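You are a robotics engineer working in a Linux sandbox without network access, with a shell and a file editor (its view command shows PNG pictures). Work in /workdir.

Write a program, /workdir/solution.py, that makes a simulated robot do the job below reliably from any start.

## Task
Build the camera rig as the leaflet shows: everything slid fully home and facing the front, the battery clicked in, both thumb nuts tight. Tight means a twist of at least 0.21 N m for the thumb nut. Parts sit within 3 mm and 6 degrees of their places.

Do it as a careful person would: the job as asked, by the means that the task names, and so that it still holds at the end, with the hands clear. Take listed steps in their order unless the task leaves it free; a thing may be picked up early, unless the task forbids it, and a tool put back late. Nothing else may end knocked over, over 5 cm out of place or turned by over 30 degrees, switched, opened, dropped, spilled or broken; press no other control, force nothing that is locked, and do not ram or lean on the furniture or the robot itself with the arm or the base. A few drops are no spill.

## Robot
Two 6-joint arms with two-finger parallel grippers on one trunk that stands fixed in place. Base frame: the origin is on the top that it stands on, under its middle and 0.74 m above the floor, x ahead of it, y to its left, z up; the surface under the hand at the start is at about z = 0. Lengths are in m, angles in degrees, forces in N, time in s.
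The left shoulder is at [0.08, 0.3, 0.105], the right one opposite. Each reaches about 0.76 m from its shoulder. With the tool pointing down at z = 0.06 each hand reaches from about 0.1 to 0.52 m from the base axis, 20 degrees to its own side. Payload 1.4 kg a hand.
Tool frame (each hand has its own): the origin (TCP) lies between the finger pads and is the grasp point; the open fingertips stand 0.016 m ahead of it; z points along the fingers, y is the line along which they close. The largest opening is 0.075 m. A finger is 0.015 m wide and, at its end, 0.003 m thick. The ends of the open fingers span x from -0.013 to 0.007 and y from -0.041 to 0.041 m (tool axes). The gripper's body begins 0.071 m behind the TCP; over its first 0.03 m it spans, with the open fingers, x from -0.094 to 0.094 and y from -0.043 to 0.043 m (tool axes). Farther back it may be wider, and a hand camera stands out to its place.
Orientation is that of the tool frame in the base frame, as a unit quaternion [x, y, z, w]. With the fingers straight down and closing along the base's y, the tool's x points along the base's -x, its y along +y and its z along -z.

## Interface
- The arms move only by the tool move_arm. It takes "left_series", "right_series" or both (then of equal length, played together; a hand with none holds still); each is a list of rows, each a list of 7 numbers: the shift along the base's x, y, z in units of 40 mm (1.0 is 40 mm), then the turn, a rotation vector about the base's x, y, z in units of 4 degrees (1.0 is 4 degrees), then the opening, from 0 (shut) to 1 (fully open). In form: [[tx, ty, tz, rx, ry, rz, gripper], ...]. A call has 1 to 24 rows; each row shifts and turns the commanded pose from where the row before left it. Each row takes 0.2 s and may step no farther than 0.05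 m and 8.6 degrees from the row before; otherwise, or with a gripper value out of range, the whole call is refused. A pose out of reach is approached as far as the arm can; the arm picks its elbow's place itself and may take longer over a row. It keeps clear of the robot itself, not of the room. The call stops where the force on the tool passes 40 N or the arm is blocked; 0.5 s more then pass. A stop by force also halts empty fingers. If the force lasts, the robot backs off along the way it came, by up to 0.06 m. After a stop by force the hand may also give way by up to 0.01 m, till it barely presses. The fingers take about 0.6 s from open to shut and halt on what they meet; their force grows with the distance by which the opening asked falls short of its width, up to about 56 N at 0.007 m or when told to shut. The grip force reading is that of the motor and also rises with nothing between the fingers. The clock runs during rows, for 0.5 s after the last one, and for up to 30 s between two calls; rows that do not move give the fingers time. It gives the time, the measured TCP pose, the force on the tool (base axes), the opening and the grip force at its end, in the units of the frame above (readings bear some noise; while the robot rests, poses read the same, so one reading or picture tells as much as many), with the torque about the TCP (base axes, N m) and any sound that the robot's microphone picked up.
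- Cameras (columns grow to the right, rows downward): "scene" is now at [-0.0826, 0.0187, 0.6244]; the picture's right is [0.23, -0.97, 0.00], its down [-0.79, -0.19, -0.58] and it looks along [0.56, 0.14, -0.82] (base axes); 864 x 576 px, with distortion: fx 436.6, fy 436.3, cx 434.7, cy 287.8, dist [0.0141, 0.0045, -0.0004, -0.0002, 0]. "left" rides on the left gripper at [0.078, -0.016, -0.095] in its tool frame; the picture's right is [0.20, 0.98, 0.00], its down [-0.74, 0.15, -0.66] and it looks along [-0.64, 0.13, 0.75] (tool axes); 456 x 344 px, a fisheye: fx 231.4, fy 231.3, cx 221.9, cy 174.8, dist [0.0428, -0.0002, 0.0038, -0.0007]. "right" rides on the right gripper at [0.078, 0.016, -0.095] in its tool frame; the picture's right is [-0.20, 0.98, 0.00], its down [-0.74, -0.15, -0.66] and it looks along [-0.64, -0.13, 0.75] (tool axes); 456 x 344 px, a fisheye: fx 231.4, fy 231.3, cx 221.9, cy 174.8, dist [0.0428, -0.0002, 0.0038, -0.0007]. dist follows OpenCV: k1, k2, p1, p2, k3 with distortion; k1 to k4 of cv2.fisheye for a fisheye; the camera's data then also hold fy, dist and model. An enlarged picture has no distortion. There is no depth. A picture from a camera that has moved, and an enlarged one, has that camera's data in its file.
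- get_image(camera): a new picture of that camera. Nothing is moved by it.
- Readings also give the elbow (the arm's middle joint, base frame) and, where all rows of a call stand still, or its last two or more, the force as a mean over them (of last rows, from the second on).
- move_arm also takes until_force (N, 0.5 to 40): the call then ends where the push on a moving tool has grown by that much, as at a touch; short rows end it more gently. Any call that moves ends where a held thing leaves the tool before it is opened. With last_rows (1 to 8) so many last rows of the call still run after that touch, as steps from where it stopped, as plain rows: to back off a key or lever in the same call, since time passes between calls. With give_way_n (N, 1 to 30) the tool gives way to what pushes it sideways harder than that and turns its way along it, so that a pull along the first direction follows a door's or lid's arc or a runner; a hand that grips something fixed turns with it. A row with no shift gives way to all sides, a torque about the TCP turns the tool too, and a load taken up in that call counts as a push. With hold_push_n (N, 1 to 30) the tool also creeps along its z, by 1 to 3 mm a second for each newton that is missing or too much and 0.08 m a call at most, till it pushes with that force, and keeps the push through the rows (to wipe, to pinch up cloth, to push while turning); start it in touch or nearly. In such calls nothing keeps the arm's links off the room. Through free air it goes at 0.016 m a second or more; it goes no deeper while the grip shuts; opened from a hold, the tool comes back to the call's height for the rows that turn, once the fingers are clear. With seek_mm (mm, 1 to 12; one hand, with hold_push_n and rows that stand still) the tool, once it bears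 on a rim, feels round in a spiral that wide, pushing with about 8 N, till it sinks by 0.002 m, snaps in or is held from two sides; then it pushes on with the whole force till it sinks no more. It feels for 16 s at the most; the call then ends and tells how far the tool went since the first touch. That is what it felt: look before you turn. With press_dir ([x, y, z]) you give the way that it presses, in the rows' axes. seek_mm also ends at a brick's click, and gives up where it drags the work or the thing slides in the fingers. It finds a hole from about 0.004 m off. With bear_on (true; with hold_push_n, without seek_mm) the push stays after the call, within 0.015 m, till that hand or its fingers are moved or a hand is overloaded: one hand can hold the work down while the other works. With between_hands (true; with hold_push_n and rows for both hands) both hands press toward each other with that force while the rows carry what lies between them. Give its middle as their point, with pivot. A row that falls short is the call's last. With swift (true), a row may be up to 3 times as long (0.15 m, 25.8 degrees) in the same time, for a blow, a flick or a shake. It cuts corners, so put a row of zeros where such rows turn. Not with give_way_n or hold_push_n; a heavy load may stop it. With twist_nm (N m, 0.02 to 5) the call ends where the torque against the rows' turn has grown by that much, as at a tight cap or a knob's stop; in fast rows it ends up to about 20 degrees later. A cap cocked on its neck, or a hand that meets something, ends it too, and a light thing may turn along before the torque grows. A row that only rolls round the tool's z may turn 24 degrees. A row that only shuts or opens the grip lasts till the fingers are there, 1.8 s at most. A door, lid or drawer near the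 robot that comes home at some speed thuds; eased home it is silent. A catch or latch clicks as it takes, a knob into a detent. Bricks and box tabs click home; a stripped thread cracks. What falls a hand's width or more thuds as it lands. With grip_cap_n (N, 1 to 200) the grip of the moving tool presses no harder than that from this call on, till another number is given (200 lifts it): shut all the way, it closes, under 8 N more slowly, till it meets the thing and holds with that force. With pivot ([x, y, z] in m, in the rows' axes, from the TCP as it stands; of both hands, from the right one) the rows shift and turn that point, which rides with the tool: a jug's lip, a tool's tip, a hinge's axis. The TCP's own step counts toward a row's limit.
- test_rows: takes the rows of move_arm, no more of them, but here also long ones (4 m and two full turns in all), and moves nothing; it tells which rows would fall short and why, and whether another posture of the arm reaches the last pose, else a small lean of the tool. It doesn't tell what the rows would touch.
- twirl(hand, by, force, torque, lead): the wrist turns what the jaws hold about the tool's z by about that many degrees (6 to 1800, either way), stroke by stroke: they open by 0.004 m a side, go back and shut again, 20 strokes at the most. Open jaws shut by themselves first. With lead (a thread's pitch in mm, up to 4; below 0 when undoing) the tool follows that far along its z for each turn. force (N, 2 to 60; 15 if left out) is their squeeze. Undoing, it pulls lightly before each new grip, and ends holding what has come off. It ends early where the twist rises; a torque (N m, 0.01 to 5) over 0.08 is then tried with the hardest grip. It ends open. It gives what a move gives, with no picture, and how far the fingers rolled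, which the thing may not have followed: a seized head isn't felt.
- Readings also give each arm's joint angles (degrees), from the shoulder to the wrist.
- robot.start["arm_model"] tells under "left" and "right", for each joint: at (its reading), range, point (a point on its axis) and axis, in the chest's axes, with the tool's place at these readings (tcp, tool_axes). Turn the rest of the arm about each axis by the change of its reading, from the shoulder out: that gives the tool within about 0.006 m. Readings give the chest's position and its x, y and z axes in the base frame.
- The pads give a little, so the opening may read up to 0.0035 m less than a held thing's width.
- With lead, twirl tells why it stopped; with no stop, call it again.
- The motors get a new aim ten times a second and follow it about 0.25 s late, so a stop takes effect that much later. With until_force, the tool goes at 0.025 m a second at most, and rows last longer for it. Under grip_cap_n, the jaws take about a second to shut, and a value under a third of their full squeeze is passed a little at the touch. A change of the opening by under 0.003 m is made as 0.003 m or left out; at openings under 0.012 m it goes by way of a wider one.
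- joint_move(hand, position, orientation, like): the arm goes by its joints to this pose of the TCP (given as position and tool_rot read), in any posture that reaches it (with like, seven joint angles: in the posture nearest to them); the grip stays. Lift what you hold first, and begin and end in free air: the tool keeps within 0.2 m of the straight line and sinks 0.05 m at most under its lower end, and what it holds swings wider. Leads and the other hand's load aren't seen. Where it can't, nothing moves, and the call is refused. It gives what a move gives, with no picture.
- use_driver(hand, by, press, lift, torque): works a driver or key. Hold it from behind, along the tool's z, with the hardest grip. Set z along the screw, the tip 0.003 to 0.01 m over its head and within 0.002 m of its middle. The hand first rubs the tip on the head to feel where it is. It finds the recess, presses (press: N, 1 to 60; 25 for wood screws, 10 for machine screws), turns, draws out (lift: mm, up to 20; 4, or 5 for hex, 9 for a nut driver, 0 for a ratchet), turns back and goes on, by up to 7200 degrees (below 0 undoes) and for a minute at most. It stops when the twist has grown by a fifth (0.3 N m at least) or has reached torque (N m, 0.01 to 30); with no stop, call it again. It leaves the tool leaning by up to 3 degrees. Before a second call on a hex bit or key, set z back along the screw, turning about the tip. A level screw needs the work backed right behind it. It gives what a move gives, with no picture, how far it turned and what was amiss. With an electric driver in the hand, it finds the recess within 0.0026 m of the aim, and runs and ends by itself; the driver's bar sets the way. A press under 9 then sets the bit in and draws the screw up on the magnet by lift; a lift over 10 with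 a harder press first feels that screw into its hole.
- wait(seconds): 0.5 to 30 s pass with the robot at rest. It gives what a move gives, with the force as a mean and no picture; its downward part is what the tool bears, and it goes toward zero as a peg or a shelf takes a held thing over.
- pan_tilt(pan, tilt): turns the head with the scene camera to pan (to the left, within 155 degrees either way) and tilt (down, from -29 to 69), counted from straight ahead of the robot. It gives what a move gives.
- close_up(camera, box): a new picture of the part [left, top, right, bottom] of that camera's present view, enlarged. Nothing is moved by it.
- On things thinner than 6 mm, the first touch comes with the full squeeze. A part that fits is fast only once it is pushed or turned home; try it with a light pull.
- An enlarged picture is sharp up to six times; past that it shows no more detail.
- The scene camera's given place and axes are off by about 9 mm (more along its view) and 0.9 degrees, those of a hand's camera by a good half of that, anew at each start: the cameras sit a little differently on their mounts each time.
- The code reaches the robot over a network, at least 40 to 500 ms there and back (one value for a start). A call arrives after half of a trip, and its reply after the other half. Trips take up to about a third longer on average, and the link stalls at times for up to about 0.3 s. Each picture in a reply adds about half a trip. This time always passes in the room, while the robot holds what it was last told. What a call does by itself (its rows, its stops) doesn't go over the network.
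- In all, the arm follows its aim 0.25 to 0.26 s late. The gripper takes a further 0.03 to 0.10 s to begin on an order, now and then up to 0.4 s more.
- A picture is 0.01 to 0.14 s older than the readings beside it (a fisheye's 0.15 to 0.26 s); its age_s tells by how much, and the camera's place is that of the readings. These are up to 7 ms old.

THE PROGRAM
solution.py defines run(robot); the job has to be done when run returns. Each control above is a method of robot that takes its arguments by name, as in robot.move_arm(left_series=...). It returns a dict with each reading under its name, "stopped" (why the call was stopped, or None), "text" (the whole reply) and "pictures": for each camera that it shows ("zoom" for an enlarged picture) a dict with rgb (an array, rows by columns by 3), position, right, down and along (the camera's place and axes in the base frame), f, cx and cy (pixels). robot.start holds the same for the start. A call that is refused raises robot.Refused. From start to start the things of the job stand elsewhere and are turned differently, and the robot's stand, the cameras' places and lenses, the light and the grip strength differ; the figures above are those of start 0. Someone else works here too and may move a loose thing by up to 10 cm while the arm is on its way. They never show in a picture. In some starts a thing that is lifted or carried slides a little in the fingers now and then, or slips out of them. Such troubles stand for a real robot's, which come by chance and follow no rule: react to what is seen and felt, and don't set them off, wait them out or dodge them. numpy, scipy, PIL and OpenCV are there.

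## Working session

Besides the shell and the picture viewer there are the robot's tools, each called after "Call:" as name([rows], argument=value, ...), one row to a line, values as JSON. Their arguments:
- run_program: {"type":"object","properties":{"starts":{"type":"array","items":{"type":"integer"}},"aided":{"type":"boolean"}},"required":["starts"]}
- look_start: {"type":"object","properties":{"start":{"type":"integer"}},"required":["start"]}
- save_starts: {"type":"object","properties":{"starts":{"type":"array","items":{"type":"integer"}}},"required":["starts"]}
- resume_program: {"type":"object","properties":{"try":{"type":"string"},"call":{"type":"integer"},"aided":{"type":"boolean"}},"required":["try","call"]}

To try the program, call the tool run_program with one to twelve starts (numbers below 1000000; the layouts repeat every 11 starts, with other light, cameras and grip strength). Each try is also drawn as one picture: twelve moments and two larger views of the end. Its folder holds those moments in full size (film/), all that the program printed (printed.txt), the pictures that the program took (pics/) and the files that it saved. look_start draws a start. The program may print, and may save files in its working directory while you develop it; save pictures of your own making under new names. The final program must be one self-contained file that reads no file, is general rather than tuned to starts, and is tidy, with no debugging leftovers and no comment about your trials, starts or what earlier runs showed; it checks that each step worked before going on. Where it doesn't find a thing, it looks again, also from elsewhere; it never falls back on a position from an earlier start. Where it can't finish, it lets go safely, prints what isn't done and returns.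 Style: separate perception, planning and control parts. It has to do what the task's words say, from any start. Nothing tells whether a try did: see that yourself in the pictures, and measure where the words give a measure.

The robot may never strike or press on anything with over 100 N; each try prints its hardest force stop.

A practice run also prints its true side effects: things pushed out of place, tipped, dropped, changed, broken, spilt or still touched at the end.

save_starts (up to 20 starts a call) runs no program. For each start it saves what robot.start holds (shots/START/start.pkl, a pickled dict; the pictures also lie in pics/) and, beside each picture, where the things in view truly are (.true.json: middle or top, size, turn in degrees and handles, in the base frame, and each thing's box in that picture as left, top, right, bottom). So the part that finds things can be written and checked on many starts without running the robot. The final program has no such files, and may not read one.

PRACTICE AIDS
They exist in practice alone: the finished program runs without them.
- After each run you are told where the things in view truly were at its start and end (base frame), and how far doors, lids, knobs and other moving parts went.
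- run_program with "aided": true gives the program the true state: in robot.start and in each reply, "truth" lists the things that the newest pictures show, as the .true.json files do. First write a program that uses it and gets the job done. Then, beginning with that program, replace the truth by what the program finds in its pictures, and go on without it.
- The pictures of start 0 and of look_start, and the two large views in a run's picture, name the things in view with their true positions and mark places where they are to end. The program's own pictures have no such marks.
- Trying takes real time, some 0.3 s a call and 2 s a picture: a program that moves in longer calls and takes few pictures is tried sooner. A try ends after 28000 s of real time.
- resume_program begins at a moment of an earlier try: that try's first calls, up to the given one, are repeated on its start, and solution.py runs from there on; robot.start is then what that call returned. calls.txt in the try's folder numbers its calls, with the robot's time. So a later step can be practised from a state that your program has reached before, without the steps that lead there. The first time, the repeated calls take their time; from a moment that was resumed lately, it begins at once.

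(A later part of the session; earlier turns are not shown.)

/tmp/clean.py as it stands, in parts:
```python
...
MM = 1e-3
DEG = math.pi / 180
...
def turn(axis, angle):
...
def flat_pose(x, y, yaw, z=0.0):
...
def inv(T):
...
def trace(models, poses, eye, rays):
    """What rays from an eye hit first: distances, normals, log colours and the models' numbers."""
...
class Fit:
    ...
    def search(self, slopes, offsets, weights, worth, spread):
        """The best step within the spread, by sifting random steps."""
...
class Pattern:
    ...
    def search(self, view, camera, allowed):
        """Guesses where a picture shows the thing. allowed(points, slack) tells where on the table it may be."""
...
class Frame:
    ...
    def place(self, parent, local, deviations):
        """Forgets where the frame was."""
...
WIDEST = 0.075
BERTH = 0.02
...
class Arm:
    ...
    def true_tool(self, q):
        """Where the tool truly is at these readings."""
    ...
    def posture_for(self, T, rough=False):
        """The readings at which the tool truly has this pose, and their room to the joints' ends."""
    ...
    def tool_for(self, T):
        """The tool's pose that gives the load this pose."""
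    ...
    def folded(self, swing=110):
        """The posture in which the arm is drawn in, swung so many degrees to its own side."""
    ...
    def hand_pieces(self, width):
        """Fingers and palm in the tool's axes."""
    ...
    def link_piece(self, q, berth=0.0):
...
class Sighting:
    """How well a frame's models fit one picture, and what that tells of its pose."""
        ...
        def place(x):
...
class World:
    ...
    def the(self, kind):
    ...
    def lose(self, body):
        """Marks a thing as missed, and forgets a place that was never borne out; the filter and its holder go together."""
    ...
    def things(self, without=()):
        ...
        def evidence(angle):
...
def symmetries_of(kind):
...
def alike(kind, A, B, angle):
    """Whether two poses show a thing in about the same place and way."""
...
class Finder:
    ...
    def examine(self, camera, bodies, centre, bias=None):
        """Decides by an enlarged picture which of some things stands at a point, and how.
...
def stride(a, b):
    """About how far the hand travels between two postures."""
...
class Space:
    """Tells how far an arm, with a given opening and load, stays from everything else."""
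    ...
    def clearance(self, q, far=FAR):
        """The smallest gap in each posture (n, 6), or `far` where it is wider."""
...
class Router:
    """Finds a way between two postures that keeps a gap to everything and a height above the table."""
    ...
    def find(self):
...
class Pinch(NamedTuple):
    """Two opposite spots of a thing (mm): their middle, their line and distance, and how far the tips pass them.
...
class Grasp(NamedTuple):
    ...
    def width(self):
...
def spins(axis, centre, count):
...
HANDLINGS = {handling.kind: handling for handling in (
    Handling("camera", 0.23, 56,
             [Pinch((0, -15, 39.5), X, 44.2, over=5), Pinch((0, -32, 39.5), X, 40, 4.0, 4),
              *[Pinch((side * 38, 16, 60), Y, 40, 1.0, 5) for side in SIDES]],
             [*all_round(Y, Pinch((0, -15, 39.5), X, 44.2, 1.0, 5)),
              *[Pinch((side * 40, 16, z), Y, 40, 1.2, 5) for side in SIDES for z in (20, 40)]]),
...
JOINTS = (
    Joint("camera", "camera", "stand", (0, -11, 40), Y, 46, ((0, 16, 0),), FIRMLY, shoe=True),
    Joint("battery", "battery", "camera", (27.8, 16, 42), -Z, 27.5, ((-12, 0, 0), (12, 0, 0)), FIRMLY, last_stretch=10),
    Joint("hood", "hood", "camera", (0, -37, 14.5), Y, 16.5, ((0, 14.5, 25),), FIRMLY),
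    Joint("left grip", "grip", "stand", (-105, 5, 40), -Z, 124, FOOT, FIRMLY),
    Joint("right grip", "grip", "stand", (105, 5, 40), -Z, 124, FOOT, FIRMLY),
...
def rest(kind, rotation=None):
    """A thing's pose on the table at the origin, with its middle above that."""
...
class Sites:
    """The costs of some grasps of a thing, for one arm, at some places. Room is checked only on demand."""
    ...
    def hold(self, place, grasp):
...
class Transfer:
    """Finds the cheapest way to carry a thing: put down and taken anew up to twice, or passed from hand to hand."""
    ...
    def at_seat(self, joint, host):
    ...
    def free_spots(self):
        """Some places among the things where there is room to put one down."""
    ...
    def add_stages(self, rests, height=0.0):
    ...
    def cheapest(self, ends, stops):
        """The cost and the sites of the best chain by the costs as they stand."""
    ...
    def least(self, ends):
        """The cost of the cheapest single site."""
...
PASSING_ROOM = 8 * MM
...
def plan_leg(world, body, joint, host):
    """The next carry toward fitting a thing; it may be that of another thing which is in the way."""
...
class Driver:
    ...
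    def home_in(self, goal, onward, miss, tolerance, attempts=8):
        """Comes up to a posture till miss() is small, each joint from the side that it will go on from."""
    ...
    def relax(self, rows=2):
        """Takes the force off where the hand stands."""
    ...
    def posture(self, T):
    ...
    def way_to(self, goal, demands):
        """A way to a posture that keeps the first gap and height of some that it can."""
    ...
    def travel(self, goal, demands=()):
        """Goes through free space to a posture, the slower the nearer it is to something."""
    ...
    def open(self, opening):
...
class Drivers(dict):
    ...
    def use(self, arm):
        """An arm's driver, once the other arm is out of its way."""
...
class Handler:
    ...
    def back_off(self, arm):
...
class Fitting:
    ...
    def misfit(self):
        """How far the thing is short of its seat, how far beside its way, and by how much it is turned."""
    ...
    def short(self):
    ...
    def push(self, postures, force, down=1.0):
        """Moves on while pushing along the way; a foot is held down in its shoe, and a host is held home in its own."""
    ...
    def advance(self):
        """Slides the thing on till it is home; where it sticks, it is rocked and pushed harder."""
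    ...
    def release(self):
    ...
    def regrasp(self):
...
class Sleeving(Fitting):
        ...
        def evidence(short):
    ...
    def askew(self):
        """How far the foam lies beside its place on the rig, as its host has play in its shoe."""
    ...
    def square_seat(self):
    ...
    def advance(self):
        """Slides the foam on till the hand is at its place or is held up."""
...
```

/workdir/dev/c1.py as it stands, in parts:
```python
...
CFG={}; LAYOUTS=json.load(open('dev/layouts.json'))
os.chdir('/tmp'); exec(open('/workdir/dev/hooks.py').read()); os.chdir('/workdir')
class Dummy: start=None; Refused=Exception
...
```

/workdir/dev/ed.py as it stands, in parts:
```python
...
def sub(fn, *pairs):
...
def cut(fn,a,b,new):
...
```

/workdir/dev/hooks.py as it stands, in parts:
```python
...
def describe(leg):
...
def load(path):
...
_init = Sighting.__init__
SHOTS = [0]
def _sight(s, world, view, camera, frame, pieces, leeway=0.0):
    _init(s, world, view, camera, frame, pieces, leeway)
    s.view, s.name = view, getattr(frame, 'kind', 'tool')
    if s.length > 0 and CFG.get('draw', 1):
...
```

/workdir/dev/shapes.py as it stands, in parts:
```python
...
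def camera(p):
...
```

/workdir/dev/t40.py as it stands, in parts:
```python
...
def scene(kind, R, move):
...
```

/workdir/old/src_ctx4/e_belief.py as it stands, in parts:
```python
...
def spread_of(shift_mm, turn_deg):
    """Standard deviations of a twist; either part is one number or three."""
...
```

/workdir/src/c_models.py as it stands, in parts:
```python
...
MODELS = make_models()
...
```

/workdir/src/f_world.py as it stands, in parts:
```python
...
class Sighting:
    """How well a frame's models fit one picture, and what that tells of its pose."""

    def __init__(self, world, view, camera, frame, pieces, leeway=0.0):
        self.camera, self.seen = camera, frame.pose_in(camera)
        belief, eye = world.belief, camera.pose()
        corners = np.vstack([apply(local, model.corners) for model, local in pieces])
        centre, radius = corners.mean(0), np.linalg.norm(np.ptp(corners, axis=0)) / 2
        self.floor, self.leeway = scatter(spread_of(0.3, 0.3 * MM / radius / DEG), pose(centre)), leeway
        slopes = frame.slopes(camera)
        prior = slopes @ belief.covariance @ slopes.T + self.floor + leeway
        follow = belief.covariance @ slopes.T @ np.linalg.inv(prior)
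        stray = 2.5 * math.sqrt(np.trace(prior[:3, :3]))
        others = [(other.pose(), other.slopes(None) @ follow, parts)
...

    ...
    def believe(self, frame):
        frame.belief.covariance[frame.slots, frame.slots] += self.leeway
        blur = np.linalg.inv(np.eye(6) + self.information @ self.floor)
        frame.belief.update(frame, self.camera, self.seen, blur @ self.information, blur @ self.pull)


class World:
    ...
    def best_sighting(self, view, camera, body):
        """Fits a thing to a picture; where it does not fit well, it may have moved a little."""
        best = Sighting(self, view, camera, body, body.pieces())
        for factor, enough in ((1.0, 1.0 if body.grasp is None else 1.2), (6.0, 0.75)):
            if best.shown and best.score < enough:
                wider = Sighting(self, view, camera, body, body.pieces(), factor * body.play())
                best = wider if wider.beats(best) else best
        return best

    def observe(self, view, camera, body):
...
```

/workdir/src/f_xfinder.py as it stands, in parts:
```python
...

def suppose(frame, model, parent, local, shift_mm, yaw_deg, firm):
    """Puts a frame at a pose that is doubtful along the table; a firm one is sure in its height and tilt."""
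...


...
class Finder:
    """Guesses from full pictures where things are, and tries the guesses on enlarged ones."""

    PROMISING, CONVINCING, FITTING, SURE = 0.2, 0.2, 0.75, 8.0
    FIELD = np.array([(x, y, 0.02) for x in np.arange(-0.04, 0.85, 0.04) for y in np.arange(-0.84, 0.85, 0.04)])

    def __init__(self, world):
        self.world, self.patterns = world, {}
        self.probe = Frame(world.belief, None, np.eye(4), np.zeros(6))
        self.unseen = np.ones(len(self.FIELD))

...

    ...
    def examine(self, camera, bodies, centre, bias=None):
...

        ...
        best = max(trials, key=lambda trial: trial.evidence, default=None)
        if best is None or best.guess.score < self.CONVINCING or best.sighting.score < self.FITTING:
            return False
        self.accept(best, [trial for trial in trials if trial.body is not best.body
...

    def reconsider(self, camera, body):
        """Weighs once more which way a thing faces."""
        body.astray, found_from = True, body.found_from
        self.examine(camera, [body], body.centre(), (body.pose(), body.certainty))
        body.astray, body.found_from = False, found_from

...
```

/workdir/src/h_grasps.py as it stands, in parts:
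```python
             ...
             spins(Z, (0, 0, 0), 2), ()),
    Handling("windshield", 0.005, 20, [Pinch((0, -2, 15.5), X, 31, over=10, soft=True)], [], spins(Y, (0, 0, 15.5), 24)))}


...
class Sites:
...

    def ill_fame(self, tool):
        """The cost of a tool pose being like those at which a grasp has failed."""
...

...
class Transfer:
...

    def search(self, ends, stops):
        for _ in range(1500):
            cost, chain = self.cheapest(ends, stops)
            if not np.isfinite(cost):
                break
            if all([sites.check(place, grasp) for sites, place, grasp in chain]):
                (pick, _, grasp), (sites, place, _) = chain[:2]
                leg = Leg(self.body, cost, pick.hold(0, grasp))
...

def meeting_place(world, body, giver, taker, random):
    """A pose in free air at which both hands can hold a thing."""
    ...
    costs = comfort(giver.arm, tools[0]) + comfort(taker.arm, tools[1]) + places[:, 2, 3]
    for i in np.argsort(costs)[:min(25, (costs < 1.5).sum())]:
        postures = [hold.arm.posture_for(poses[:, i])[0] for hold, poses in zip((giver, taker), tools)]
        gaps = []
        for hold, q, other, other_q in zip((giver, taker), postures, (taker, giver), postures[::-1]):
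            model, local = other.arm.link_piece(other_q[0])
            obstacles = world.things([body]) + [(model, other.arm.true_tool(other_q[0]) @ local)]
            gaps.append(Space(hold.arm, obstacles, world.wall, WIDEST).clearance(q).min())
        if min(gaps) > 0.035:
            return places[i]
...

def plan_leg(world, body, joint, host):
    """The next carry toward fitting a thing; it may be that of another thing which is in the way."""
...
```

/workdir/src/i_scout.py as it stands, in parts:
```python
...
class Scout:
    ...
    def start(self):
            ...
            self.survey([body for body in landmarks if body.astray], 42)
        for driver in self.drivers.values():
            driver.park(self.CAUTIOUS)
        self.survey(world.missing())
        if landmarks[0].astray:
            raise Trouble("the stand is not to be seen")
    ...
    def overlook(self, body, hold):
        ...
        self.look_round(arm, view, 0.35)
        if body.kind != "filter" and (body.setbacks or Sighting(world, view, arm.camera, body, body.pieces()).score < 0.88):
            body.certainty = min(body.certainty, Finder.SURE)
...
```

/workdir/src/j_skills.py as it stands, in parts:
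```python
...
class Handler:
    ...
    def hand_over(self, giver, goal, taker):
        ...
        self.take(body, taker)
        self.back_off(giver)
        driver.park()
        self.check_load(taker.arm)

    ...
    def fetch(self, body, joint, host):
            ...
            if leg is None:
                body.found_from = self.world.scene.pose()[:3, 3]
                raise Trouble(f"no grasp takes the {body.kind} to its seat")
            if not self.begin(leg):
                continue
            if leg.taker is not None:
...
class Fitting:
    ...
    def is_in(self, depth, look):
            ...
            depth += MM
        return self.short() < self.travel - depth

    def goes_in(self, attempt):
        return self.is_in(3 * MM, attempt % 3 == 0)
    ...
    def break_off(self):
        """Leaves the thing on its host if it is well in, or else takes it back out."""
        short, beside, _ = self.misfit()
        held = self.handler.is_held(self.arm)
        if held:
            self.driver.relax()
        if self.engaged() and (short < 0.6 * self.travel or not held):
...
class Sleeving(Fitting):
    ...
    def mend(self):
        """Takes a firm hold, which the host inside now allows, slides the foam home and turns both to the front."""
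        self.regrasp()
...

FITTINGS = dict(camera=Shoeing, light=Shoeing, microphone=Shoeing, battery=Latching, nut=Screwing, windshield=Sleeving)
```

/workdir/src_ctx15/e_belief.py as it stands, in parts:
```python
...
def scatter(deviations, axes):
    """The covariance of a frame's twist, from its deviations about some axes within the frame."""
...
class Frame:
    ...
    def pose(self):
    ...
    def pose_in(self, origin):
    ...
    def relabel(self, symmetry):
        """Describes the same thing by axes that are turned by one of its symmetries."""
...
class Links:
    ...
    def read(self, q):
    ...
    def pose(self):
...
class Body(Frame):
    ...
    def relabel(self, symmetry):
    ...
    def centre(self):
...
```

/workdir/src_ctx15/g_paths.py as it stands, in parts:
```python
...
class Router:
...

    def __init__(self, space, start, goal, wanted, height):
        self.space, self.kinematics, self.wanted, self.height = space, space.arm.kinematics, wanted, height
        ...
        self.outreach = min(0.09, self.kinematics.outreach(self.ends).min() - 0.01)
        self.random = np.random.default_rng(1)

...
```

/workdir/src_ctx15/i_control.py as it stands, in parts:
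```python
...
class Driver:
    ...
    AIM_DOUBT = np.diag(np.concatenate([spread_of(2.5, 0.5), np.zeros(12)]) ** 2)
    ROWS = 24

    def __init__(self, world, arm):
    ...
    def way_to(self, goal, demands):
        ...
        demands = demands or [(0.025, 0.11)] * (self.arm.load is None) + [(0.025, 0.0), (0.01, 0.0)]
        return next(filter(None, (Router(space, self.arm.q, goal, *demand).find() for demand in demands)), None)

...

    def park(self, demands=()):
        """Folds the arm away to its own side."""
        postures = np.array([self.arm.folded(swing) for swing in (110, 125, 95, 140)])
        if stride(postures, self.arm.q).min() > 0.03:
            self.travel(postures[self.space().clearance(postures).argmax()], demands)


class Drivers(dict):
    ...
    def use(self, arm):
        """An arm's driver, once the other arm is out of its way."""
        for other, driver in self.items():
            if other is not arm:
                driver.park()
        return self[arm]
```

View /workdir/out/a.png

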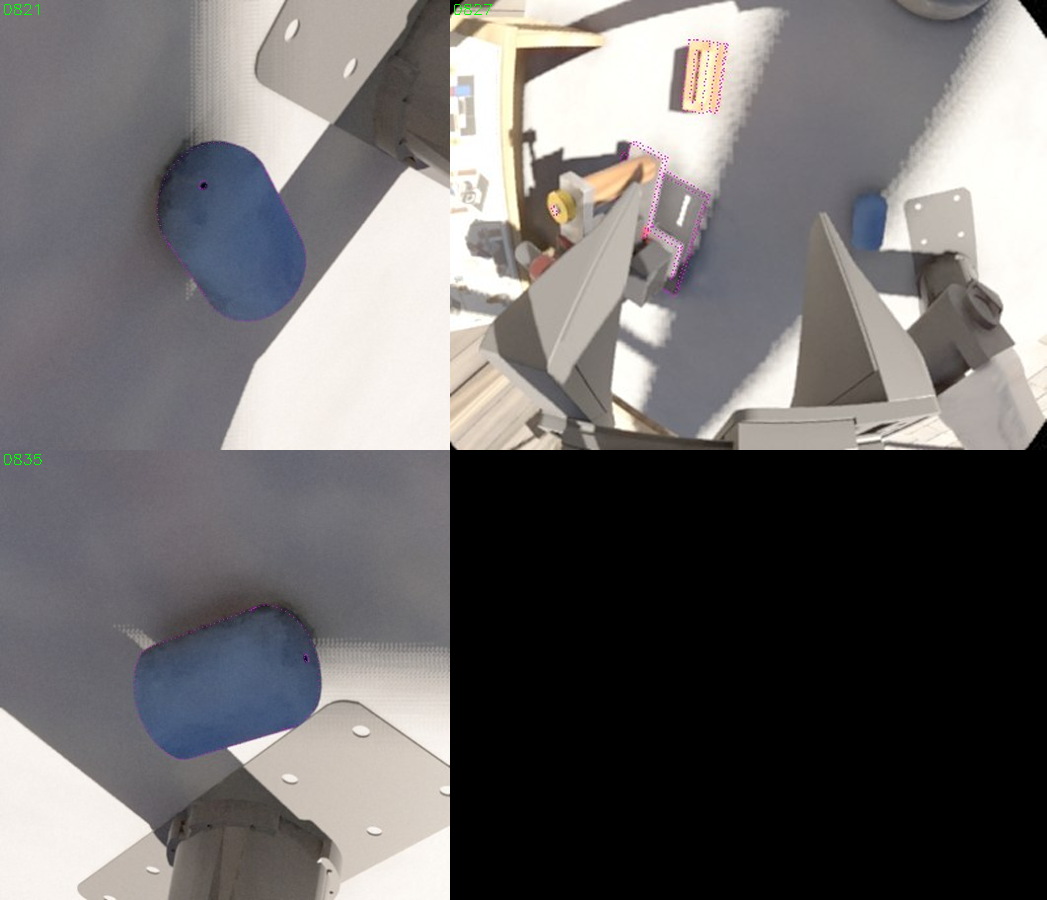

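```bash
cd /workdir; sed -n 82,86p src/c_models.py; cp -r src src_ctx16; cat dev/ed.py; cat > /tmp/e1.py <<'E'
exec(open('dev/ed.py').read())
# A
sub('i_scout','''        if body.kind != "filter" and (body.setbacks or Sighting(world, view, arm.camera, body, body.pieces()).score < 0.88):''',
'''        if has_front(body.kind) and (body.setbacks or Sighting(world, view, arm.camera, body, body.pieces()).score < 0.88):''')
sub('f_xfinder','''def suppose(frame,''','''def has_front(kind):
    middle = pose(MODELS[kind].centre)
    return not alike(kind, np.eye(4), middle @ turn(Z, math.pi) @ inv(middle), 25 * DEG)


def suppose(frame,''')
sub('f_xfinder','''        body.astray, found_from = True, body.found_from
        self.examine(camera, [body], body.centre(), (body.pose(), body.certainty))
        body.astray, body.found_from = False, found_from''','''        body.astray, found_from, before, symmetries = True, body.found_from, body.pose(), symmetries_of(body.kind)
        self.examine(camera, [body], body.centre(), (before, body.certainty))
        body.astray, body.found_from = False, found_from
        body.relabel(symmetries[np.trace(inv(before) @ body.pose() @ symmetries, axis1=1, axis2=2).argmax()])''')
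# B
sub('f_xfinder','''    """Guesses from full pictures where things are, and tries the guesses on enlarged ones."""

    PROMISING, CONVINCING, FITTING, SURE = 0.2, 0.2, 0.75, 8.0
''','''    """Guesses from full pictures where things are, and tries the guesses on enlarged ones.

    A shadow can pass for a part of a dark thing, so these take more evidence.
    """

    PROMISING, CONVINCING, FITTING, SURE = 0.2, 0.2, 0.75, 8.0
    LEAST_EVIDENCE = dict(hood=18, light=16, camera=25)
''')
sub('f_xfinder','''        if best is None or best.guess.score < self.CONVINCING or best.sighting.score < self.FITTING:
            return False''','''        if (best is None or best.guess.score < self.CONVINCING or best.sighting.score < self.FITTING
                or best.evidence < self.LEAST_EVIDENCE.get(best.body.kind, 0)):
            return False''')
sub('j_skills','''                body.found_from = self.world.scene.pose()[:3, 3]
''','''                body.found_from = self.world.scene.pose()[:3, 3]
                if body.setbacks % 3 == 1:
                    self.world.lose(body)
''')
# leeway on the hand
sub('f_world','''    """How well a frame's models fit one picture, and what that tells of its pose."""

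    def __init__(self, world, view, camera, frame, pieces, leeway=0.0):
        self.camera, self.seen = camera, frame.pose_in(camera)
        belief, eye = world.belief, camera.pose()
''','''    """How well a frame's models fit one picture, and what that tells of its pose.

    The leeway is a further doubt in the frame's pose, or in that of another frame which carries it.
    """

    def __init__(self, world, view, camera, frame, pieces, leeway=0.0, carrier=None):
        self.camera, self.seen, self.leeway, self.carrier = camera, frame.pose_in(camera), leeway, carrier
        covariance, eye, loose = world.belief.covariance.copy(), camera.pose(), (carrier or frame).slots
        covariance[loose, loose] += leeway
''')
sub('f_world','''        self.floor, self.leeway = scatter(spread_of(0.3, 0.3 * MM / radius / DEG), pose(centre)), leeway
        slopes = frame.slopes(camera)
        prior = slopes @ belief.covariance @ slopes.T + self.floor + leeway
        follow = belief.covariance @ slopes.T @ np.linalg.inv(prior)
''','''        self.floor = scatter(spread_of(0.3, 0.3 * MM / radius / DEG), pose(centre))
        slopes = frame.slopes(camera)
        prior = slopes @ covariance @ slopes.T + self.floor
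        follow = covariance @ slopes.T @ np.linalg.inv(prior)
''')
sub('f_world','''        frame.belief.covariance[frame.slots, frame.slots] += self.leeway
''','''        loose = (self.carrier or frame).slots
        frame.belief.covariance[loose, loose] += self.leeway
''')
sub('f_world','''        """Fits a thing to a picture; where it does not fit well, it may have moved a little."""
        best = Sighting(self, view, camera, body, body.pieces())
''','''        """Fits a thing to a picture; where it does not fit well, it may have moved a little.

        A hand's own camera tells how its load lies in the fingers; other cameras tell where that hand is.
        """
        best = Sighting(self, view, camera, body, body.pieces())
        hand = next((arm.tool for arm in self.arms if body.parent is arm.tool and camera is not arm.camera), None)
        play = body.play() if hand is None else np.diag(spread_of(1.5, 0.3) ** 2)
''')
sub('f_world','''factor * body.play())
                best = wider''','''factor * play, hand)
                best = wider''')
sub('j_skills','''        return self.short() < self.travel - depth

''','''        short, beside, _ = self.misfit()
        return short < self.travel - depth and beside < 9 * MM

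''')
# D
sub('g_paths','''    def __init__(self, space, start, goal, wanted, height):''','''    def __init__(self, space, start, goal, wanted, height, seed=0):''')
sub('g_paths','''np.random.default_rng(1)''','''np.random.default_rng(seed)''')
sub('i_control','''        return next(filter(None, (Router(space, self.arm.q, goal, *demand).find() for demand in demands)), None)''',
'''        routers = (Router(space, self.arm.q, goal, *demand, self.world.setbacks) for demand in demands)
        return next(filter(None, (router.find() for router in routers)), None)''')
sub('i_control','''        """An arm's driver, once the other arm is out of its way."""
        for other, driver in self.items():
            if other is not arm:
                driver.park()
        return self[arm]''','''        """An arm's driver, once the other arm is out of its way; where it hems that one in, it makes room first."""
        other = self[self[arm].world.other(arm)]
        if not other.is_parked() and other.way_to(other.parking(), ()) is None:
            self[arm].park()
        other.park()
        return self[arm]''')
sub('i_control','''    def park(self, demands=()):
        """Folds the arm away to its own side."""
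        postures = np.array([self.arm.folded(swing) for swing in (110, 125, 95, 140)])
        if stride(postures, self.arm.q).min() > 0.03:
            self.travel(postures[self.space().clearance(postures).argmax()], demands)
''','''    def is_parked(self):
        return min(stride(self.arm.folded(swing), self.arm.q) for swing in self.SWINGS) < 0.03

    def parking(self):
        postures = np.array([self.arm.folded(swing) for swing in self.SWINGS])
        return postures[self.space().clearance(postures).argmax()]

    def park(self, demands=()):
        """Folds the arm away to its own side."""
        if not self.is_parked():
            self.travel(self.parking(), demands)
''')
sub('i_control','''    ROWS = 24
''','''    ROWS, SWINGS = 24, (110, 125, 95, 140)
''')
sub('j_skills','''        self.back_off(giver)
        driver.park()
''','''        self.back_off(giver)
        self.drivers.use(taker.arm)
''')
sub('k_job','''        for driver in self.drivers.values():
            driver.park()

    def run''','''        self.drivers.use(self.world.arms[0]).park()

    def run''')
cut('h_grasps','''    for i in np.argsort(costs)[:min(25''','''def plan_leg''','''    for i in np.argsort(costs)[:min(25, (costs < 1.5).sum())]:
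        gives, takes = [hold.arm.posture_for(poses[:, i])[0] for hold, poses in zip((giver, taker), tools)]
        if can_come(world, body, places[i], giver, gives, taker, takes[0]) and can_come(world, body, places[i], taker, takes, giver, gives[0]):
            return places[i]
    return None


''')
sub('h_grasps','''def meeting_place(''','''def can_come(world, body, place, hold, postures, other, other_q):
    """Whether an arm has room at a thing that the other holds, and a way between there and its own side."""
    arm, other_tool = hold.arm, other.arm.true_tool(other_q)
    model, local = other.arm.link_piece(other_q)
    if Space(arm, world.things([body]) + [(model, other_tool @ local)], world.wall, WIDEST).clearance(postures).min() < 0.035:
        return False
    pieces = other.arm.hand_pieces(other.grasp.width()) + [other.arm.link_piece(other_q, BERTH)]
    obstacles = world.things([body]) + [(body.model, place)] + [(model, other_tool @ local) for model, local in pieces]
    space = Space(arm, obstacles, world.wall, min(hold.grasp.width() + PASSING_ROOM, WIDEST))
    return Router(space, postures[-1], arm.folded(), 0.025, 0.0).find() is not None


def meeting_place(''')
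# E
cut('j_skills','''        """Takes a firm hold, which the host inside now allows''','''FITTINGS =''','''        """Takes a firm hold, which the host inside now allows, turns both to the front and pushes the foam home."""
        self.regrasp()
        self.advance()
        seat = self.square_seat()
        goal, onward = self.driver.posture(self.arm.tool_for(np.array([seat @ pose(k * MM * self.joint.way) for k in (0, 1)])))
        if self.askew() > 1.5 * MM:
            self.driver.home_in(goal, onward, self.askew, 0.8 * MM, 3)
        self.push([goal + k * (onward - goal) for k in (0, 1, 2, 2)], self.joint.forces[1])
        self.driver.relax()
        self.release()


''')
E
python3 /tmp/e1.py; sed -n '/^class Frame/,/^class Links/p' src/e_belief.py
```

```text
        windshield=[Drum((0, -15, 15.5), (0, 24.5, 15.5), 15.7, BLUE, bore=9.3, bevel=0),
                    Drum((0, 0, 15.5), (0, 26, 15.5), 14.3, BLUE, bore=10.1, bevel=0), Ball((0, -26, 15.5), (0, -4, 15.5), 15.7, BLUE),
                    Drum((0, -26.05, 15.5), (0, -25, 15.5), 1, (10, 15, 25), bevel=0)],
        filter=[box(25, 2.1, (0, 44), ORANGE), box(13, 2.1, (44, 58), ORANGE, 0.7)],
        battery=[box(17, 8, (0, 28.6), DARK, 0.7), box(17, 8, (28.6, 43), GREEN, 1.2)],
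def _fn(fn): return fn if '/' in fn else f'src/{fn}.py'
def sub(fn, *pairs):
    fn=_fn(fn); s=open(fn).read()
    for a,b in zip(pairs[::2],pairs[1::2]):
        assert s.count(a)==1,(fn,s.count(a),a)
        s=s.replace(a,b)
    open(fn,'w').write(s)
def cut(fn,a,b,new):
    fn=_fn(fn); s=open(fn).read(); i=s.index(a); j=s.index(b,i) if b else len(s)
    open(fn,'w').write(s[:i]+new+s[j:])
class Frame:
    """A pose that is fixed to a parent (None: the table) and is known up to a small twist."""

    def __init__(self, belief, parent, local, deviations):
        self.belief, self.parent, self.local = belief, parent, local
        self.slots = belief.add(self, deviations)

    def pose(self):
        return self.local if self.parent is None else self.parent.pose() @ self.local

    def pose_in(self, origin):
        return self.pose() if origin is None else inv(origin.pose()) @ self.pose()

    def twists(self):
        """How the frame moves, in base axes, with each unknown of the belief."""
        twists = np.zeros((6, len(self.belief.covariance))) if self.parent is None else self.parent.twists()
        twists[:, self.slots] += adjoint(self.pose())
        return twists

    def slopes(self, origin):
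        """How the frame moves against an origin, in its own axes, with each unknown."""
        return adjoint(inv(self.pose())) @ (self.twists() - (0 if origin is None else origin.twists()))

    def doubt(self, origin):
        slopes = self.slopes(origin)
        return slopes @ self.belief.covariance @ slopes.T

    def nudge(self, step):
        self.local = self.local @ twist_pose(step)

    def attach(self, parent):
        """Lets the frame move with another parent from now on."""
        self.belief.transform(self.slots, self.slopes(parent))
        self.parent, self.local = parent, self.pose_in(parent)

    def place(self, parent, local, deviations):
        """Forgets where the frame was."""
        self.parent, self.local = parent, local
        self.belief.scale(self.slots, 0.0)
        self.loosen(deviations)

    def relabel(self, symmetry):
        """Describes the same thing by axes that are turned by one of its symmetries."""
        rows = np.zeros((6, len(self.belief.covariance)))
        rows[:, self.slots] = adjoint(inv(symmetry))
        self.belief.transform(self.slots, rows)
        self.local = self.local @ symmetry

    def loosen(self, deviations, axes=np.eye(4)):
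        """Allows for an unseen motion, given about some axes within the frame."""
        self.belief.covariance[self.slots, self.slots] += scatter(deviations, axes)

    def expect(self, origin, local, deviations, axes=np.eye(4)):
        """Takes in that the frame has about this pose against an origin."""
        root = adjoint(inv(axes)) / deviations[:, None]
        self.belief.update(self, origin, local, root.T @ root, np.zeros(6))


class Links:
```

```bash
cd /workdir; cat > /tmp/e2.py <<'E'
exec(open('dev/ed.py').read())
sub('h_grasps','''over=10, soft=True)], [], spins(Y, (0, 0, 15.5), 24)))}''','''over=10, soft=True)],
             [Pinch((0, 0, 15.5), Y, 52, 1.0, 10, soft=True, weak=True)], spins(Y, (0, 0, 15.5), 24)))}''')
sub('dev/hooks.py','''def _sight(s, world, view, camera, frame, pieces, leeway=0.0):
    _init(s, world, view, camera, frame, pieces, leeway)''','''def _sight(s, world, view, camera, frame, pieces, leeway=0.0, carrier=None):
    _init(s, world, view, camera, frame, pieces, leeway, carrier)''')
E
python3 /tmp/e2.py; cat > dev/d2.py <<'E'
exec(open('dev/c1.py').read())
print({k:has_front(k) for k in HANDLINGS})
job=load('/workdir/runs/085_start160/state_filter.pkl'); w=job.world
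b=w.the('windshield'); j=JOINTS[-1]
for xy in [(0.13,0.207),(0.125,0.25),(0.13,0.33),(0.06,0.165)]:
  for yaw in (0,10,170,45,90,135,270):
    b.place(None,flat_pose(*xy,yaw*DEG)@rest('windshield'),spread_of(1,1))
    t=time.time(); leg=plan_leg(w,b,j,w.the('microphone')); print(xy,yaw,describe(leg) if leg else None,round(time.time()-t,1))
E
python3 dev/d2.py 2>&1 | grep -v plan_leg
```

```text
{'camera': True, 'battery': False, 'hood': True, 'grip': False, 'bar': True, 'nut': False, 'light': True, 'microphone': True, 'filter': False, 'windshield': True}
(0.13, 0.207) 0 windshield l(0, 0, 15.5)23deg cost 7.6 PASS 26.0
(0.13, 0.207) 10 windshield l(0, 0, 15.5)25deg cost 7.6 PASS 27.9
(0.13, 0.207) 170 windshield l(0, 0, 15.5)0deg cost 7.6 PASS 26.7
(0.13, 0.207) 45 windshield l(0, -2, 15.5)35deg cost 7.1 put [0.13 0.1 ] 1.3
(0.13, 0.207) 90 windshield l(0, -2, 15.5)0deg cost 5.7 put [ 0.15 -0.08] 6.7
(0.13, 0.207) 135 windshield l(0, 0, 15.5)S18deg cost 9.0 PASS 26.1
(0.13, 0.207) 270 windshield l(0, -2, 15.5)5deg cost 5.7 put [ 0.12 -0.  ] 5.8
(0.125, 0.25) 0 None 6.3
(0.125, 0.25) 10 None 6.4
(0.125, 0.25) 170 None 5.8
(0.125, 0.25) 45 None 7.3
(0.125, 0.25) 90 None 7.1
(0.125, 0.25) 135 None 6.2
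(0.125, 0.25) 270 None 7.3
(0.13, 0.33) 0 None 5.6
(0.13, 0.33) 10 None 6.0
(0.13, 0.33) 170 None 4.6
(0.13, 0.33) 45 None 4.8
(0.13, 0.33) 90 None 6.0
(0.13, 0.33) 135 None 6.3
(0.13, 0.33) 270 None 6.3
(0.06, 0.165) 0 None 12.5
(0.06, 0.165) 10 None 11.3
(0.06, 0.165) 170 None 11.3
(0.06, 0.165) 45 windshield l(0, -2, 15.5)30deg cost 4.9 seat 1.1
(0.06, 0.165) 90 windshield l(0, -2, 15.5)10deg cost 6.4 seat 3.3
(0.06, 0.165) 135 windshield l(0, 0, 15.5)24deg cost 7.6 PASS 29.1
(0.06, 0.165) 270 windshield l(0, -2, 15.5)0deg cost 6.4 put [ 0.15 -0.08] 3.5
```

```bash
cd /workdir; cat > dev/d3.py <<'E'
exec(open('dev/c1.py').read())
job=load('/workdir/runs/085_start160/state_filter.pkl'); w=job.world
b=w.the('windshield'); j=JOINTS[-1]
b.place(None,flat_pose(0.13,0.207,0)@rest('windshield'),spread_of(1,1))
T=Transfer(w,b,awkward=True); print(len(T.grasps), T.least(T.picks), [np.isfinite(s.best).sum() for s in T.picks])
seats=T.at_seat(j,w.the('microphone')); print(T.least(seats),[np.isfinite(s.best).sum() for s in seats])
T.add_stages(T.handling.rests); print(len(T.stages[0].paths), T.free_spots())
n=[0]; ch=Sites.check
cnt=collections.Counter() if 0 else {}
def c(s,p,g):
    r=ch(s,p,g); k=('pick' if s in T.picks else 'stage' if s in T.stages else 'seat', s.arm.hand, r, bool(np.isfinite(s.best[p,g]))); cnt[k]=cnt.get(k,0)+1; return r
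Sites.check=c
print(T.search(seats,2)); print(cnt); print(T.cheapest(seats,2)[0])
E
python3 dev/d3.py 2>&1 | grep -v plan_leg | cut -c1-600
```

```text
844 1.3764342 [np.int64(545), np.int64(93)]
0.75436306 [np.int64(76), np.int64(166)]
336 [[ 0.1   0.13  0.02]
 [ 0.12 -0.1   0.02]
 [ 0.12  0.    0.02]
 [ 0.12  0.1   0.02]
 [ 0.15 -0.07  0.02]
 [ 0.17  0.18  0.02]
 [ 0.2  -0.17  0.02]
 [ 0.22 -0.12  0.02]
 [ 0.22  0.25  0.02]
 [ 0.35  0.33  0.02]
 [ 0.35  0.43  0.02]
 [ 0.45  0.4   0.02]
 [ 0.55  0.4   0.02]
 [ 0.57  0.3   0.02]]
None
{('pick', 'left', False, False): 24, ('stage', 'left', False, True): 2203, ('seat', 'left', False, True): 74, ('pick', 'left', True, True): 1476, ('stage', 'left', False, False): 715, ('seat', 'left', True, True): 1344, ('stage', 'right', False, True): 68, ('seat', 'right', False, True): 80, ('stage', 'right', False, False): 14, ('seat', 'right', False, False): 2}
6.1768227
```

```bash
cd /workdir; cat > /tmp/e3.py <<'E'
exec(open('dev/ed.py').read())
sub('h_grasps','''    def search(self, ends, stops):
        for _ in range(1500):
            cost''','''    def search(self, ends, stops):
        """Checks the cheapest chain till one is as cheap as it seemed; a long search settles for less."""
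        for count in range(1500):
            if count > 100 and count % 100 == 0:
                for sites in self.stages:
                    sites.distrust()
            cost''')
sub('h_grasps','''    def ill_fame(''','''    def distrust(self):
        self.costs[~self.checked] += 0.3
        self.best = self.costs.min(2)

    def ill_fame(''')
E
python3 /tmp/e3.py; python3 dev/d2.py 2>&1 | grep -v plan_leg | head -8; cat dev/t42.py
```

```text
{'camera': True, 'battery': False, 'hood': True, 'grip': False, 'bar': True, 'nut': False, 'light': True, 'microphone': True, 'filter': False, 'windshield': True}
(0.13, 0.207) 0 windshield l(0, 0, 15.5)16deg cost 7.3 put [0.35 0.43] 10.5
(0.13, 0.207) 10 windshield l(0, 0, 15.5)24deg cost 7.4 put [0.35 0.42] 10.7
(0.13, 0.207) 170 windshield l(0, 0, 15.5)0deg cost 7.4 put [0.44 0.39] 10.0
(0.13, 0.207) 45 windshield l(0, -2, 15.5)35deg cost 7.1 put [0.13 0.1 ] 1.3
(0.13, 0.207) 90 windshield l(0, -2, 15.5)0deg cost 5.7 put [ 0.15 -0.08] 2.5
(0.13, 0.207) 135 windshield l(0, 0, 15.5)S18deg cost 10.0 put [ 0.13 -0.01] 13.3
(0.13, 0.207) 270 windshield l(0, -2, 15.5)5deg cost 5.7 put [ 0.12 -0.  ] 2.5
# whole-job planning coverage: layouts x calibrations, stand jitter.  usage: t42.py seed jitter_m layouts
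exec(open('/workdir/dev/t4.py').read().split("if __name__")[0])
rng=np.random.default_rng(int(sys.argv[1])); jit=float(sys.argv[2]); cals=pickle.load(open('dev/cals.pkl','rb'))[7:]
own=len(sys.argv)>4
for k in sys.argv[3].split(','):
    w=laid(LAYOUTS[k]); ci=int(k) if own else rng.integers(len(cals))
    for a,(B,e) in zip(w.arms,cals[ci]): a.links.base.local=B; a.links.errors=e
    d=rng.uniform(-jit,jit,2); M=shift(*d)@pose((.43,.1,0))@turn(Z,rng.uniform(-4,4)*jit)@pose((-.43,-.1,0))
    for b in w.bodies: b.place(None,M@b.pose(),np.zeros(6))
    notes=[]; t0=time.time()
    for j in JOINTS:
        host=w.the(j.host); seat=apply(host.pose(),np.array(j.seat)*MM)
        b=min((b for b in w.bodies if b.kind==j.kind and b.joint is None),key=lambda b:np.linalg.norm(b.centre()-seat)); out=[]; c=b.centre()
        for _ in range(6):
            leg=plan_leg(w,b,j,host); out.append(describe(leg))
            if leg is None or leg.seat_symmetry is not None: break
            leg.body.place(None,leg.goal,np.zeros(6))
        if len(out)>2 or leg is None or leg.taker or leg.cost>4.5: notes.append(f'{j.name} {c.round(2)}: '+' | '.join(out))
        b.place(host,j.at(j.last_stretch*MM)@twist_pose(rng.normal(size=6)*spread_of(.6,.4)),np.zeros(6)); b.joint=j
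        if j.kind=='battery' and plan_press(w,b,apply(b.pose(),b.model.high*Z),host.pose()[:3,:3]@Y) is None: notes.append('NO PRESS')
        if j.kind=='nut':
            p=plan_stroke(w,b,host.pose()@j.at(7*MM))
            if p is None or len(p[2])<9: notes.append(f'{j.name} STROKE {p and 6*len(p[2])-6}')
        if plan_regrasp(w,b,j,host) is None: notes.append(f'{j.name} NO REGRASP')
        b.place(host,j.at(0)@twist_pose(rng.normal(size=6)*spread_of(.6,.4)),np.zeros(6))
    print(f'L{k} cal{ci} d{(d/MM).round()} stand {w.the("stand").centre()[:2].round(3)} {time.time()-t0:.0f}s',*notes,sep='\n    ',flush=True)
```

```bash
cd /workdir; timeout 500 python3 dev/d1.py 2>&1 | tail -40 | grep -vE "^ \[|^\[\[|^$" | cut -c1-250
```

```text
  [0.08 0.3  0.1 ]]
  [0.05 0.3  0.37]]
  [0.04 0.3  0.43]]
  [0.28 0.34 0.46]]
  [0.36 0.36 0.42]]
  [0.31 0.35 0.4 ]]]
  [ 0.07 -0.28  0.1 ]]
  [ 0.11 -0.17  0.34]]
  [ 0.11 -0.17  0.4 ]]
  [ 0.2   0.06  0.38]]
  [ 0.23  0.14  0.42]]
  [ 0.22  0.12  0.36]]]
(0.025, 0.11) 2 0.015125513076782227
(0.025, 0) 2 0.01490163803100586
(0.01, 0) 2 0.01372981071472168
```

```bash
cd /workdir; grep -B32 "TROUBLE" runs/085_start156/log.txt | cut -c1-140 | grep -vE "^\S+\s+(trials) " | tail -42; echo; grep -B16 -A14 "TROUBLE" runs/085_start158/log.txt | cut -c1-140 | grep -vE "^\S+\s+(trials) "; grep TROUBLE runs/085*/log.txt | cut -c10-120 | grep -v "160\|166\|159\|161\|157\|163"
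```

```text
194   sight battery True short 10.9 beside 0.2 turn 1.6
194 SAVED click194
197      see l stand 1.31 141mm [-0.3 -0.8 -0.6 -0.1 0.1 0.2] 
197      see l camera 1.21 840mm [1.1 -0.3 0.6 0.3 -0.0 -0.1] 
197      see l battery 1.15 271mm [-0.1 -0.2 0.1 -0.6 0.4 0.7] 
201   bear_down left [  1.53  -1.63 -32.01] [-19.0, 34.0, 53.0, 78.0, -7.0, 11.0] 
204    text: heard: snap
204 TROUBLE the left arm was stopped: stopped in row 6 (left hand): the force on the tool passed its limit at 40 N (the readings are from af
--
285      see l hood 1.23 959mm [-0.1 0.1 0.2 -0.2 -0.0 0.2] 
286      see s stand 1.12 1247mm [0.1 -0.0 -0.2 0.0 -0.0 0.1] 
286      see s camera 1.16 1236mm [-0.2 -0.1 0.1 -0.1 0.0 -0.2] 
286      see s hood 1.06 179mm [-0.1 0.4 -0.0 0.2 0.0 0.2] 
286   approach [[0.7, -22.3, -1.2]] doubt [0.3 0.3 0.3 0.3 0.2 0.3]
290   home_in 0.50
291   goes_in 0 True [[-0.2, -11.4, -0.4]] [ 2. -3. -1.] w 55.2
292   slide_to     short 0.2 beside 0.7 turn 0.4 [ 2. -5. -0.]
294   advance short 0.5 beside 0.6 turn 0.8
295      see l stand 1.24 700mm [0.4 0.3 0.3 0.3 0.0 -0.0] 
295      see l camera 1.27 212mm [0.9 6.8 -0.0 -0.5 0.7 -2.5] WIDE
295      see l hood 1.23 839mm [-0.0 0.2 0.1 -0.2 -0.0 -0.0] 
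296   slide_to     short 6.6 beside 0.7 turn 2.1 [  4. -10.   3.]
297   wiggle 3 short 5.2 beside 2.2 turn 2.5 [-3. -5.  1.] w 55.2
298   slide_to     short 6.3 beside 0.2 turn 2.2 [ 3. -8.  3.]
299   wiggle 6 short 4.6 beside 2.5 turn 3.5 [-2. -9.  1.] w 55.2
300   slide_to     short 6.6 beside 0.5 turn 2.6 [  2. -10.   5.]
301   wiggle 9 short 0.8 beside 3.4 turn 4.0 [ -2. -11.  -1.] w 55.2
303   advance short 4.9 beside 0.6 turn 4.4
304      see l stand 1.21 705mm [-1.5 2.8 -0.0 0.2 0.2 -0.9] 
304      see l camera 1.05 190mm [-0.1 0.6 0.2 0.2 0.1 -0.3] 
304      see l hood 1.20 872mm [-0.1 -0.7 -0.0 -0.7 0.1 0.1] 
305   slide_to     short 5.8 beside 1.3 turn 2.4 [ 4. -9.  2.]
306   wiggle 3 short 4.6 beside 2.2 turn 2.6 [-4. -3.  1.] w 55.2
307   slide_to     short 5.8 beside 1.2 turn 2.2 [ 0. -9.  4.]
308   wiggle 6 short 3.5 beside 2.3 turn 3.2 [-3. -8.  1.] w 55.2
309   slide_to     short 5.8 beside 1.2 turn 2.3 [  2. -10.   3.]
310   wiggle 9 short -0.9 beside 3.5 turn 4.1 [ -3. -12.   1.] w 55.2
312   advance short 1.7 beside 1.5 turn 4.2
313      see l stand 1.14 753mm [-0.9 5.5 -0.3 0.2 0.1 -2.0] WIDE
313      see l camera 1.15 207mm [-0.1 1.9 1.6 1.9 0.6 -0.2] WIDE
313      see l hood 1.23 835mm [-0.1 -1.0 -0.0 -1.3 0.2 0.2] 
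313 TROUBLE the hood sticks on its way

195   slide_to     short 15.6 beside 2.5 turn 1.6 [ 1. -3.  5.]
196   wiggle 6 short 7.9 beside 3.9 turn 0.8 [-3.  3.  5.] w 32.9
198   advance short 10.1 beside 2.1 turn 0.5
199      see l camera 1.22 324mm [1.0 -2.8 -0.1 -0.1 -0.2 -0.0] 
199      see l battery 1.03 141mm [0.0 1.0 -0.0 -0.1 -0.2 -0.1] 
202      see l camera 1.14 661mm [0.1 -1.3 0.2 0.1 0.1 -0.0] 
202      see l battery 1.03 155mm [-0.0 0.3 -0.2 -0.2 0.1 -0.4] 
203      see s stand 1.25 613mm [-0.1 0.2 -0.2 -0.1 0.0 -0.0] 
203      see s camera 1.16 798mm [0.0 -3.0 -0.4 -0.2 0.1 -0.2] WIDE
203      see s battery 1.04 212mm [0.0 -0.6 0.0 1.2 -0.3 -0.4] 
203   sight battery True short 10.0 beside 1.2 turn 0.8
203 SAVED click203
206      see l stand 1.28 181mm [0.2 -0.3 -0.6 -0.4 0.1 0.3] 
206      see l camera 1.08 889mm [0.8 -0.2 0.6 0.3 -0.1 -0.3] 
206      see l battery 0.96 269mm [0.1 -0.9 0.6 -0.4 0.2 0.7] 
210    text: heard: snap
210 TROUBLE the left arm was stopped: stopped in row 8 (left hand): the force on the tool passed its limit at 40 N (the readings are from af
210    SEND from [-18.0, 19.0, 76.0, 71.0, -7.0, 12.0] to [-18.0, 19.0, 75.0, 72.0, -7.0, 11.0] 11 at [-18.0, 20.0, 75.0, 72.0, -7.0, 11.0] 
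211   bear_down left [  1.61  -1.56 -32.  ] [-18.0, 20.0, 75.0, 72.0, -7.0, 11.0] heard: snap
214      see l stand 1.28 364mm [-0.4 -0.5 0.9 -0.3 0.3 0.2] 
214      see l camera 1.04 1089mm [-0.1 -0.7 -0.4 -0.6 -0.2 0.0] 
214      see l battery 1.07 239mm [-0.0 -0.9 -5.2 1.0 -0.3 0.6] 
215      see s stand 1.20 1010mm [-0.1 0.1 -0.1 -0.0 0.1 -0.1] 
215      see s camera 1.14 1345mm [-0.2 0.5 -0.5 0.0 -0.1 0.0] 
215      see s battery 1.09 236mm [0.1 0.0 -0.2 -0.4 0.0 -0.6] 
215   sight battery True short -0.1 beside 0.3 turn 0.8
216      see s stand 1.22 1420mm [-0.1 -0.1 0.0 -0.0 0.0 0.0] 
216      see s camera 1.15 1341mm [-0.5 0.3 -0.4 -0.0 0.1 0.1] 
216   sight camera True short 2.9 beside 0.3 turn 0.4
217   go_to_lookout 40 left [0.41 0.33 0.2 ]
218      see l stand 1.00 1065mm [0.6 0.1 0.6 0.3 0.1 -0.0] 
--
1027      see l stand 0.57 31mm [0.4 -0.1 -0.0 -0.0 -0.0 -0.0] 
1027      see l bar 0.94 773mm [-0.5 -0.5 0.3 0.1 -0.1 -0.2] 
1027      see l microphone 0.95 281mm [-0.5 -0.8 0.4 -0.8 0.9 -0.3] 
1028      see s stand 1.17 490mm [0.1 -0.1 0.0 -0.0 0.0 -0.1] 
1028      see s bar 1.21 449mm [-0.1 0.1 0.1 -0.1 -0.0 -0.0] 
1028      see s microphone 1.03 319mm [-0.1 0.1 -0.1 -0.3 -0.1 0.2] 
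1028   sight microphone True short 0.7 beside 0.8 turn 1.2
1028 SAVED microphone
1028 ===== filter cpu 171 19:25:26
1028   plan_leg filter l(0, 0, 54)50deg cost 1.4 seat
1030      see l filter 0.96 186mm [-0.4 -1.2 -0.5 -0.0 0.3 0.1] 
1030      see l stand 0.94 605mm [-0.5 -1.9 -0.7 -0.2 0.0 0.0] 
1030   overlook True
1032      see l filter 1.08 190mm [0.5 0.6 0.3 0.0 -0.4 -0.3] 
1034      see l filter 1.11 182mm [-0.1 0.3 0.3 0.2 -0.4 -0.1] 
1035   reach [0.9 0.6 0.2 -0.1 0.3 -0.5]
1036 TROUBLE the fingers have missed the filter
1036 ===== filter cpu 172 19:25:39
1039   plan_leg filter l(0, 0, 54)50deg cost 3.5 seat
1041      see l filter 0.95 185mm [-3.6 -0.1 -1.6 0.2 0.3 -0.1] 
1041      see l stand 0.90 686mm [-2.4 -2.7 2.8 -0.1 0.5 0.2] 
1041   overlook True
1043      see l filter 1.04 189mm [-0.7 0.9 0.6 0.0 -0.1 -0.3] 
1045      see l filter 1.08 185mm [-0.9 0.8 0.1 0.1 -0.1 0.0] 
1046   reach [0.1 -0.7 -0.7 -0.1 -0.0 -0.3]
1047   seize 25.1/26 28.6
1049      see l filter 1.21 243mm [-0.3 1.8 0.3 1.9 0.3 0.7] 
1049   check_load [0.9 -0.0 0.4 0.6 1.9 0.1]
1052      see l filter 1.14 251mm [0.3 -0.4 -0.0 0.3 0.1 0.1] 
1052   check_load [0.6 0.1 0.8 0.7 2.2 0.2]
1053      see l stand 0.86 27mm [-0.7 0.4 0.3 0.0 0.1 -0.0]  few
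start155/log.txt:112 TROUBLE the camera has slipped
start155/log.txt:128 TROUBLE a pose is out of the left arm's reach
start155/log.txt:319 TROUBLE the left arm was stopped: stopped in row 7 (left hand): the force on the tool pass
start155/log.txt:954 TROUBLE the light is not to be seen in the fingers
start156/log.txt:204 TROUBLE the left arm was stopped: stopped in row 6 (left hand): the force on the tool pass
start156/log.txt:313 TROUBLE the hood sticks on its way
start158/log.txt:210 TROUBLE the left arm was stopped: stopped in row 8 (left hand): the force on the tool pass
start158/log.txt:1036 TROUBLE the fingers have missed the filter
start162/log.txt:177 TROUBLE the right arm was stopped: stopped in row 7 (right hand): the force on the tool pa
start164/log.txt:119 TROUBLE the camera has slipped
start164/log.txt:234 TROUBLE the left arm was stopped: stopped in row 7 (left hand): the force on the tool pass
start164/log.txt:993 TROUBLE the microphone has slipped
start164/log.txt:1077 TROUBLE a pose is out of the left arm's reach
start164/log.txt:1078 TROUBLE a pose is out of the left arm's reach
start164/log.txt:1095 TROUBLE the microphone does not stand as it was put down
start165/log.txt:203 TROUBLE the left arm was stopped: stopped in row 10 (left hand): the arm was blocked (hand
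```

```bash
cd /workdir; sed -n '/^313 TROUBLE/,/===== left grip/p' runs/085_start156/log.txt | cut -c1-140 | head -40; sed -n '1036,1039p' runs/085_start158/calls.txt | cut -c1-300; sed -n '/^990 /,/===== filter/p' runs/085_start164/log.txt | cut -c1-140 | grep -vE "^\S+\s+(see|trials) " | head -90;  python3 dev/sh.py '085_start156' 420 286 295 304 313
```

```text
313 TROUBLE the hood sticks on its way
313 ===== hood cpu 72 18:55:29
317      see l stand 1.26 937mm [-2.4 -1.2 0.3 0.1 -0.0 0.2] 
317      see l camera 1.15 378mm [-0.7 -7.4 -0.6 -0.3 -1.1 1.8] WIDE
317      see l hood 1.26 802mm [-0.0 6.6 -0.3 0.3 1.0 -1.8] 
318      see s stand 1.05 1463mm [-0.8 0.9 0.1 0.0 0.0 -0.1] 
318      see s camera 1.13 1035mm [-0.1 -1.7 -0.2 -1.2 -0.0 1.2] 
318      see s hood 1.15 301mm [-0.1 -0.1 -0.2 0.2 -0.2 0.4] 
318   sight hood True short 1.4 beside 0.7 turn 3.2
319 SAVED hood
319 ===== left grip cpu 73 18:55:36
1036 2168.0 s move_arm
1037 2169.3 s move_arm
1038 2171.0 s move_arm
1039 2173.3 s move_arm
```

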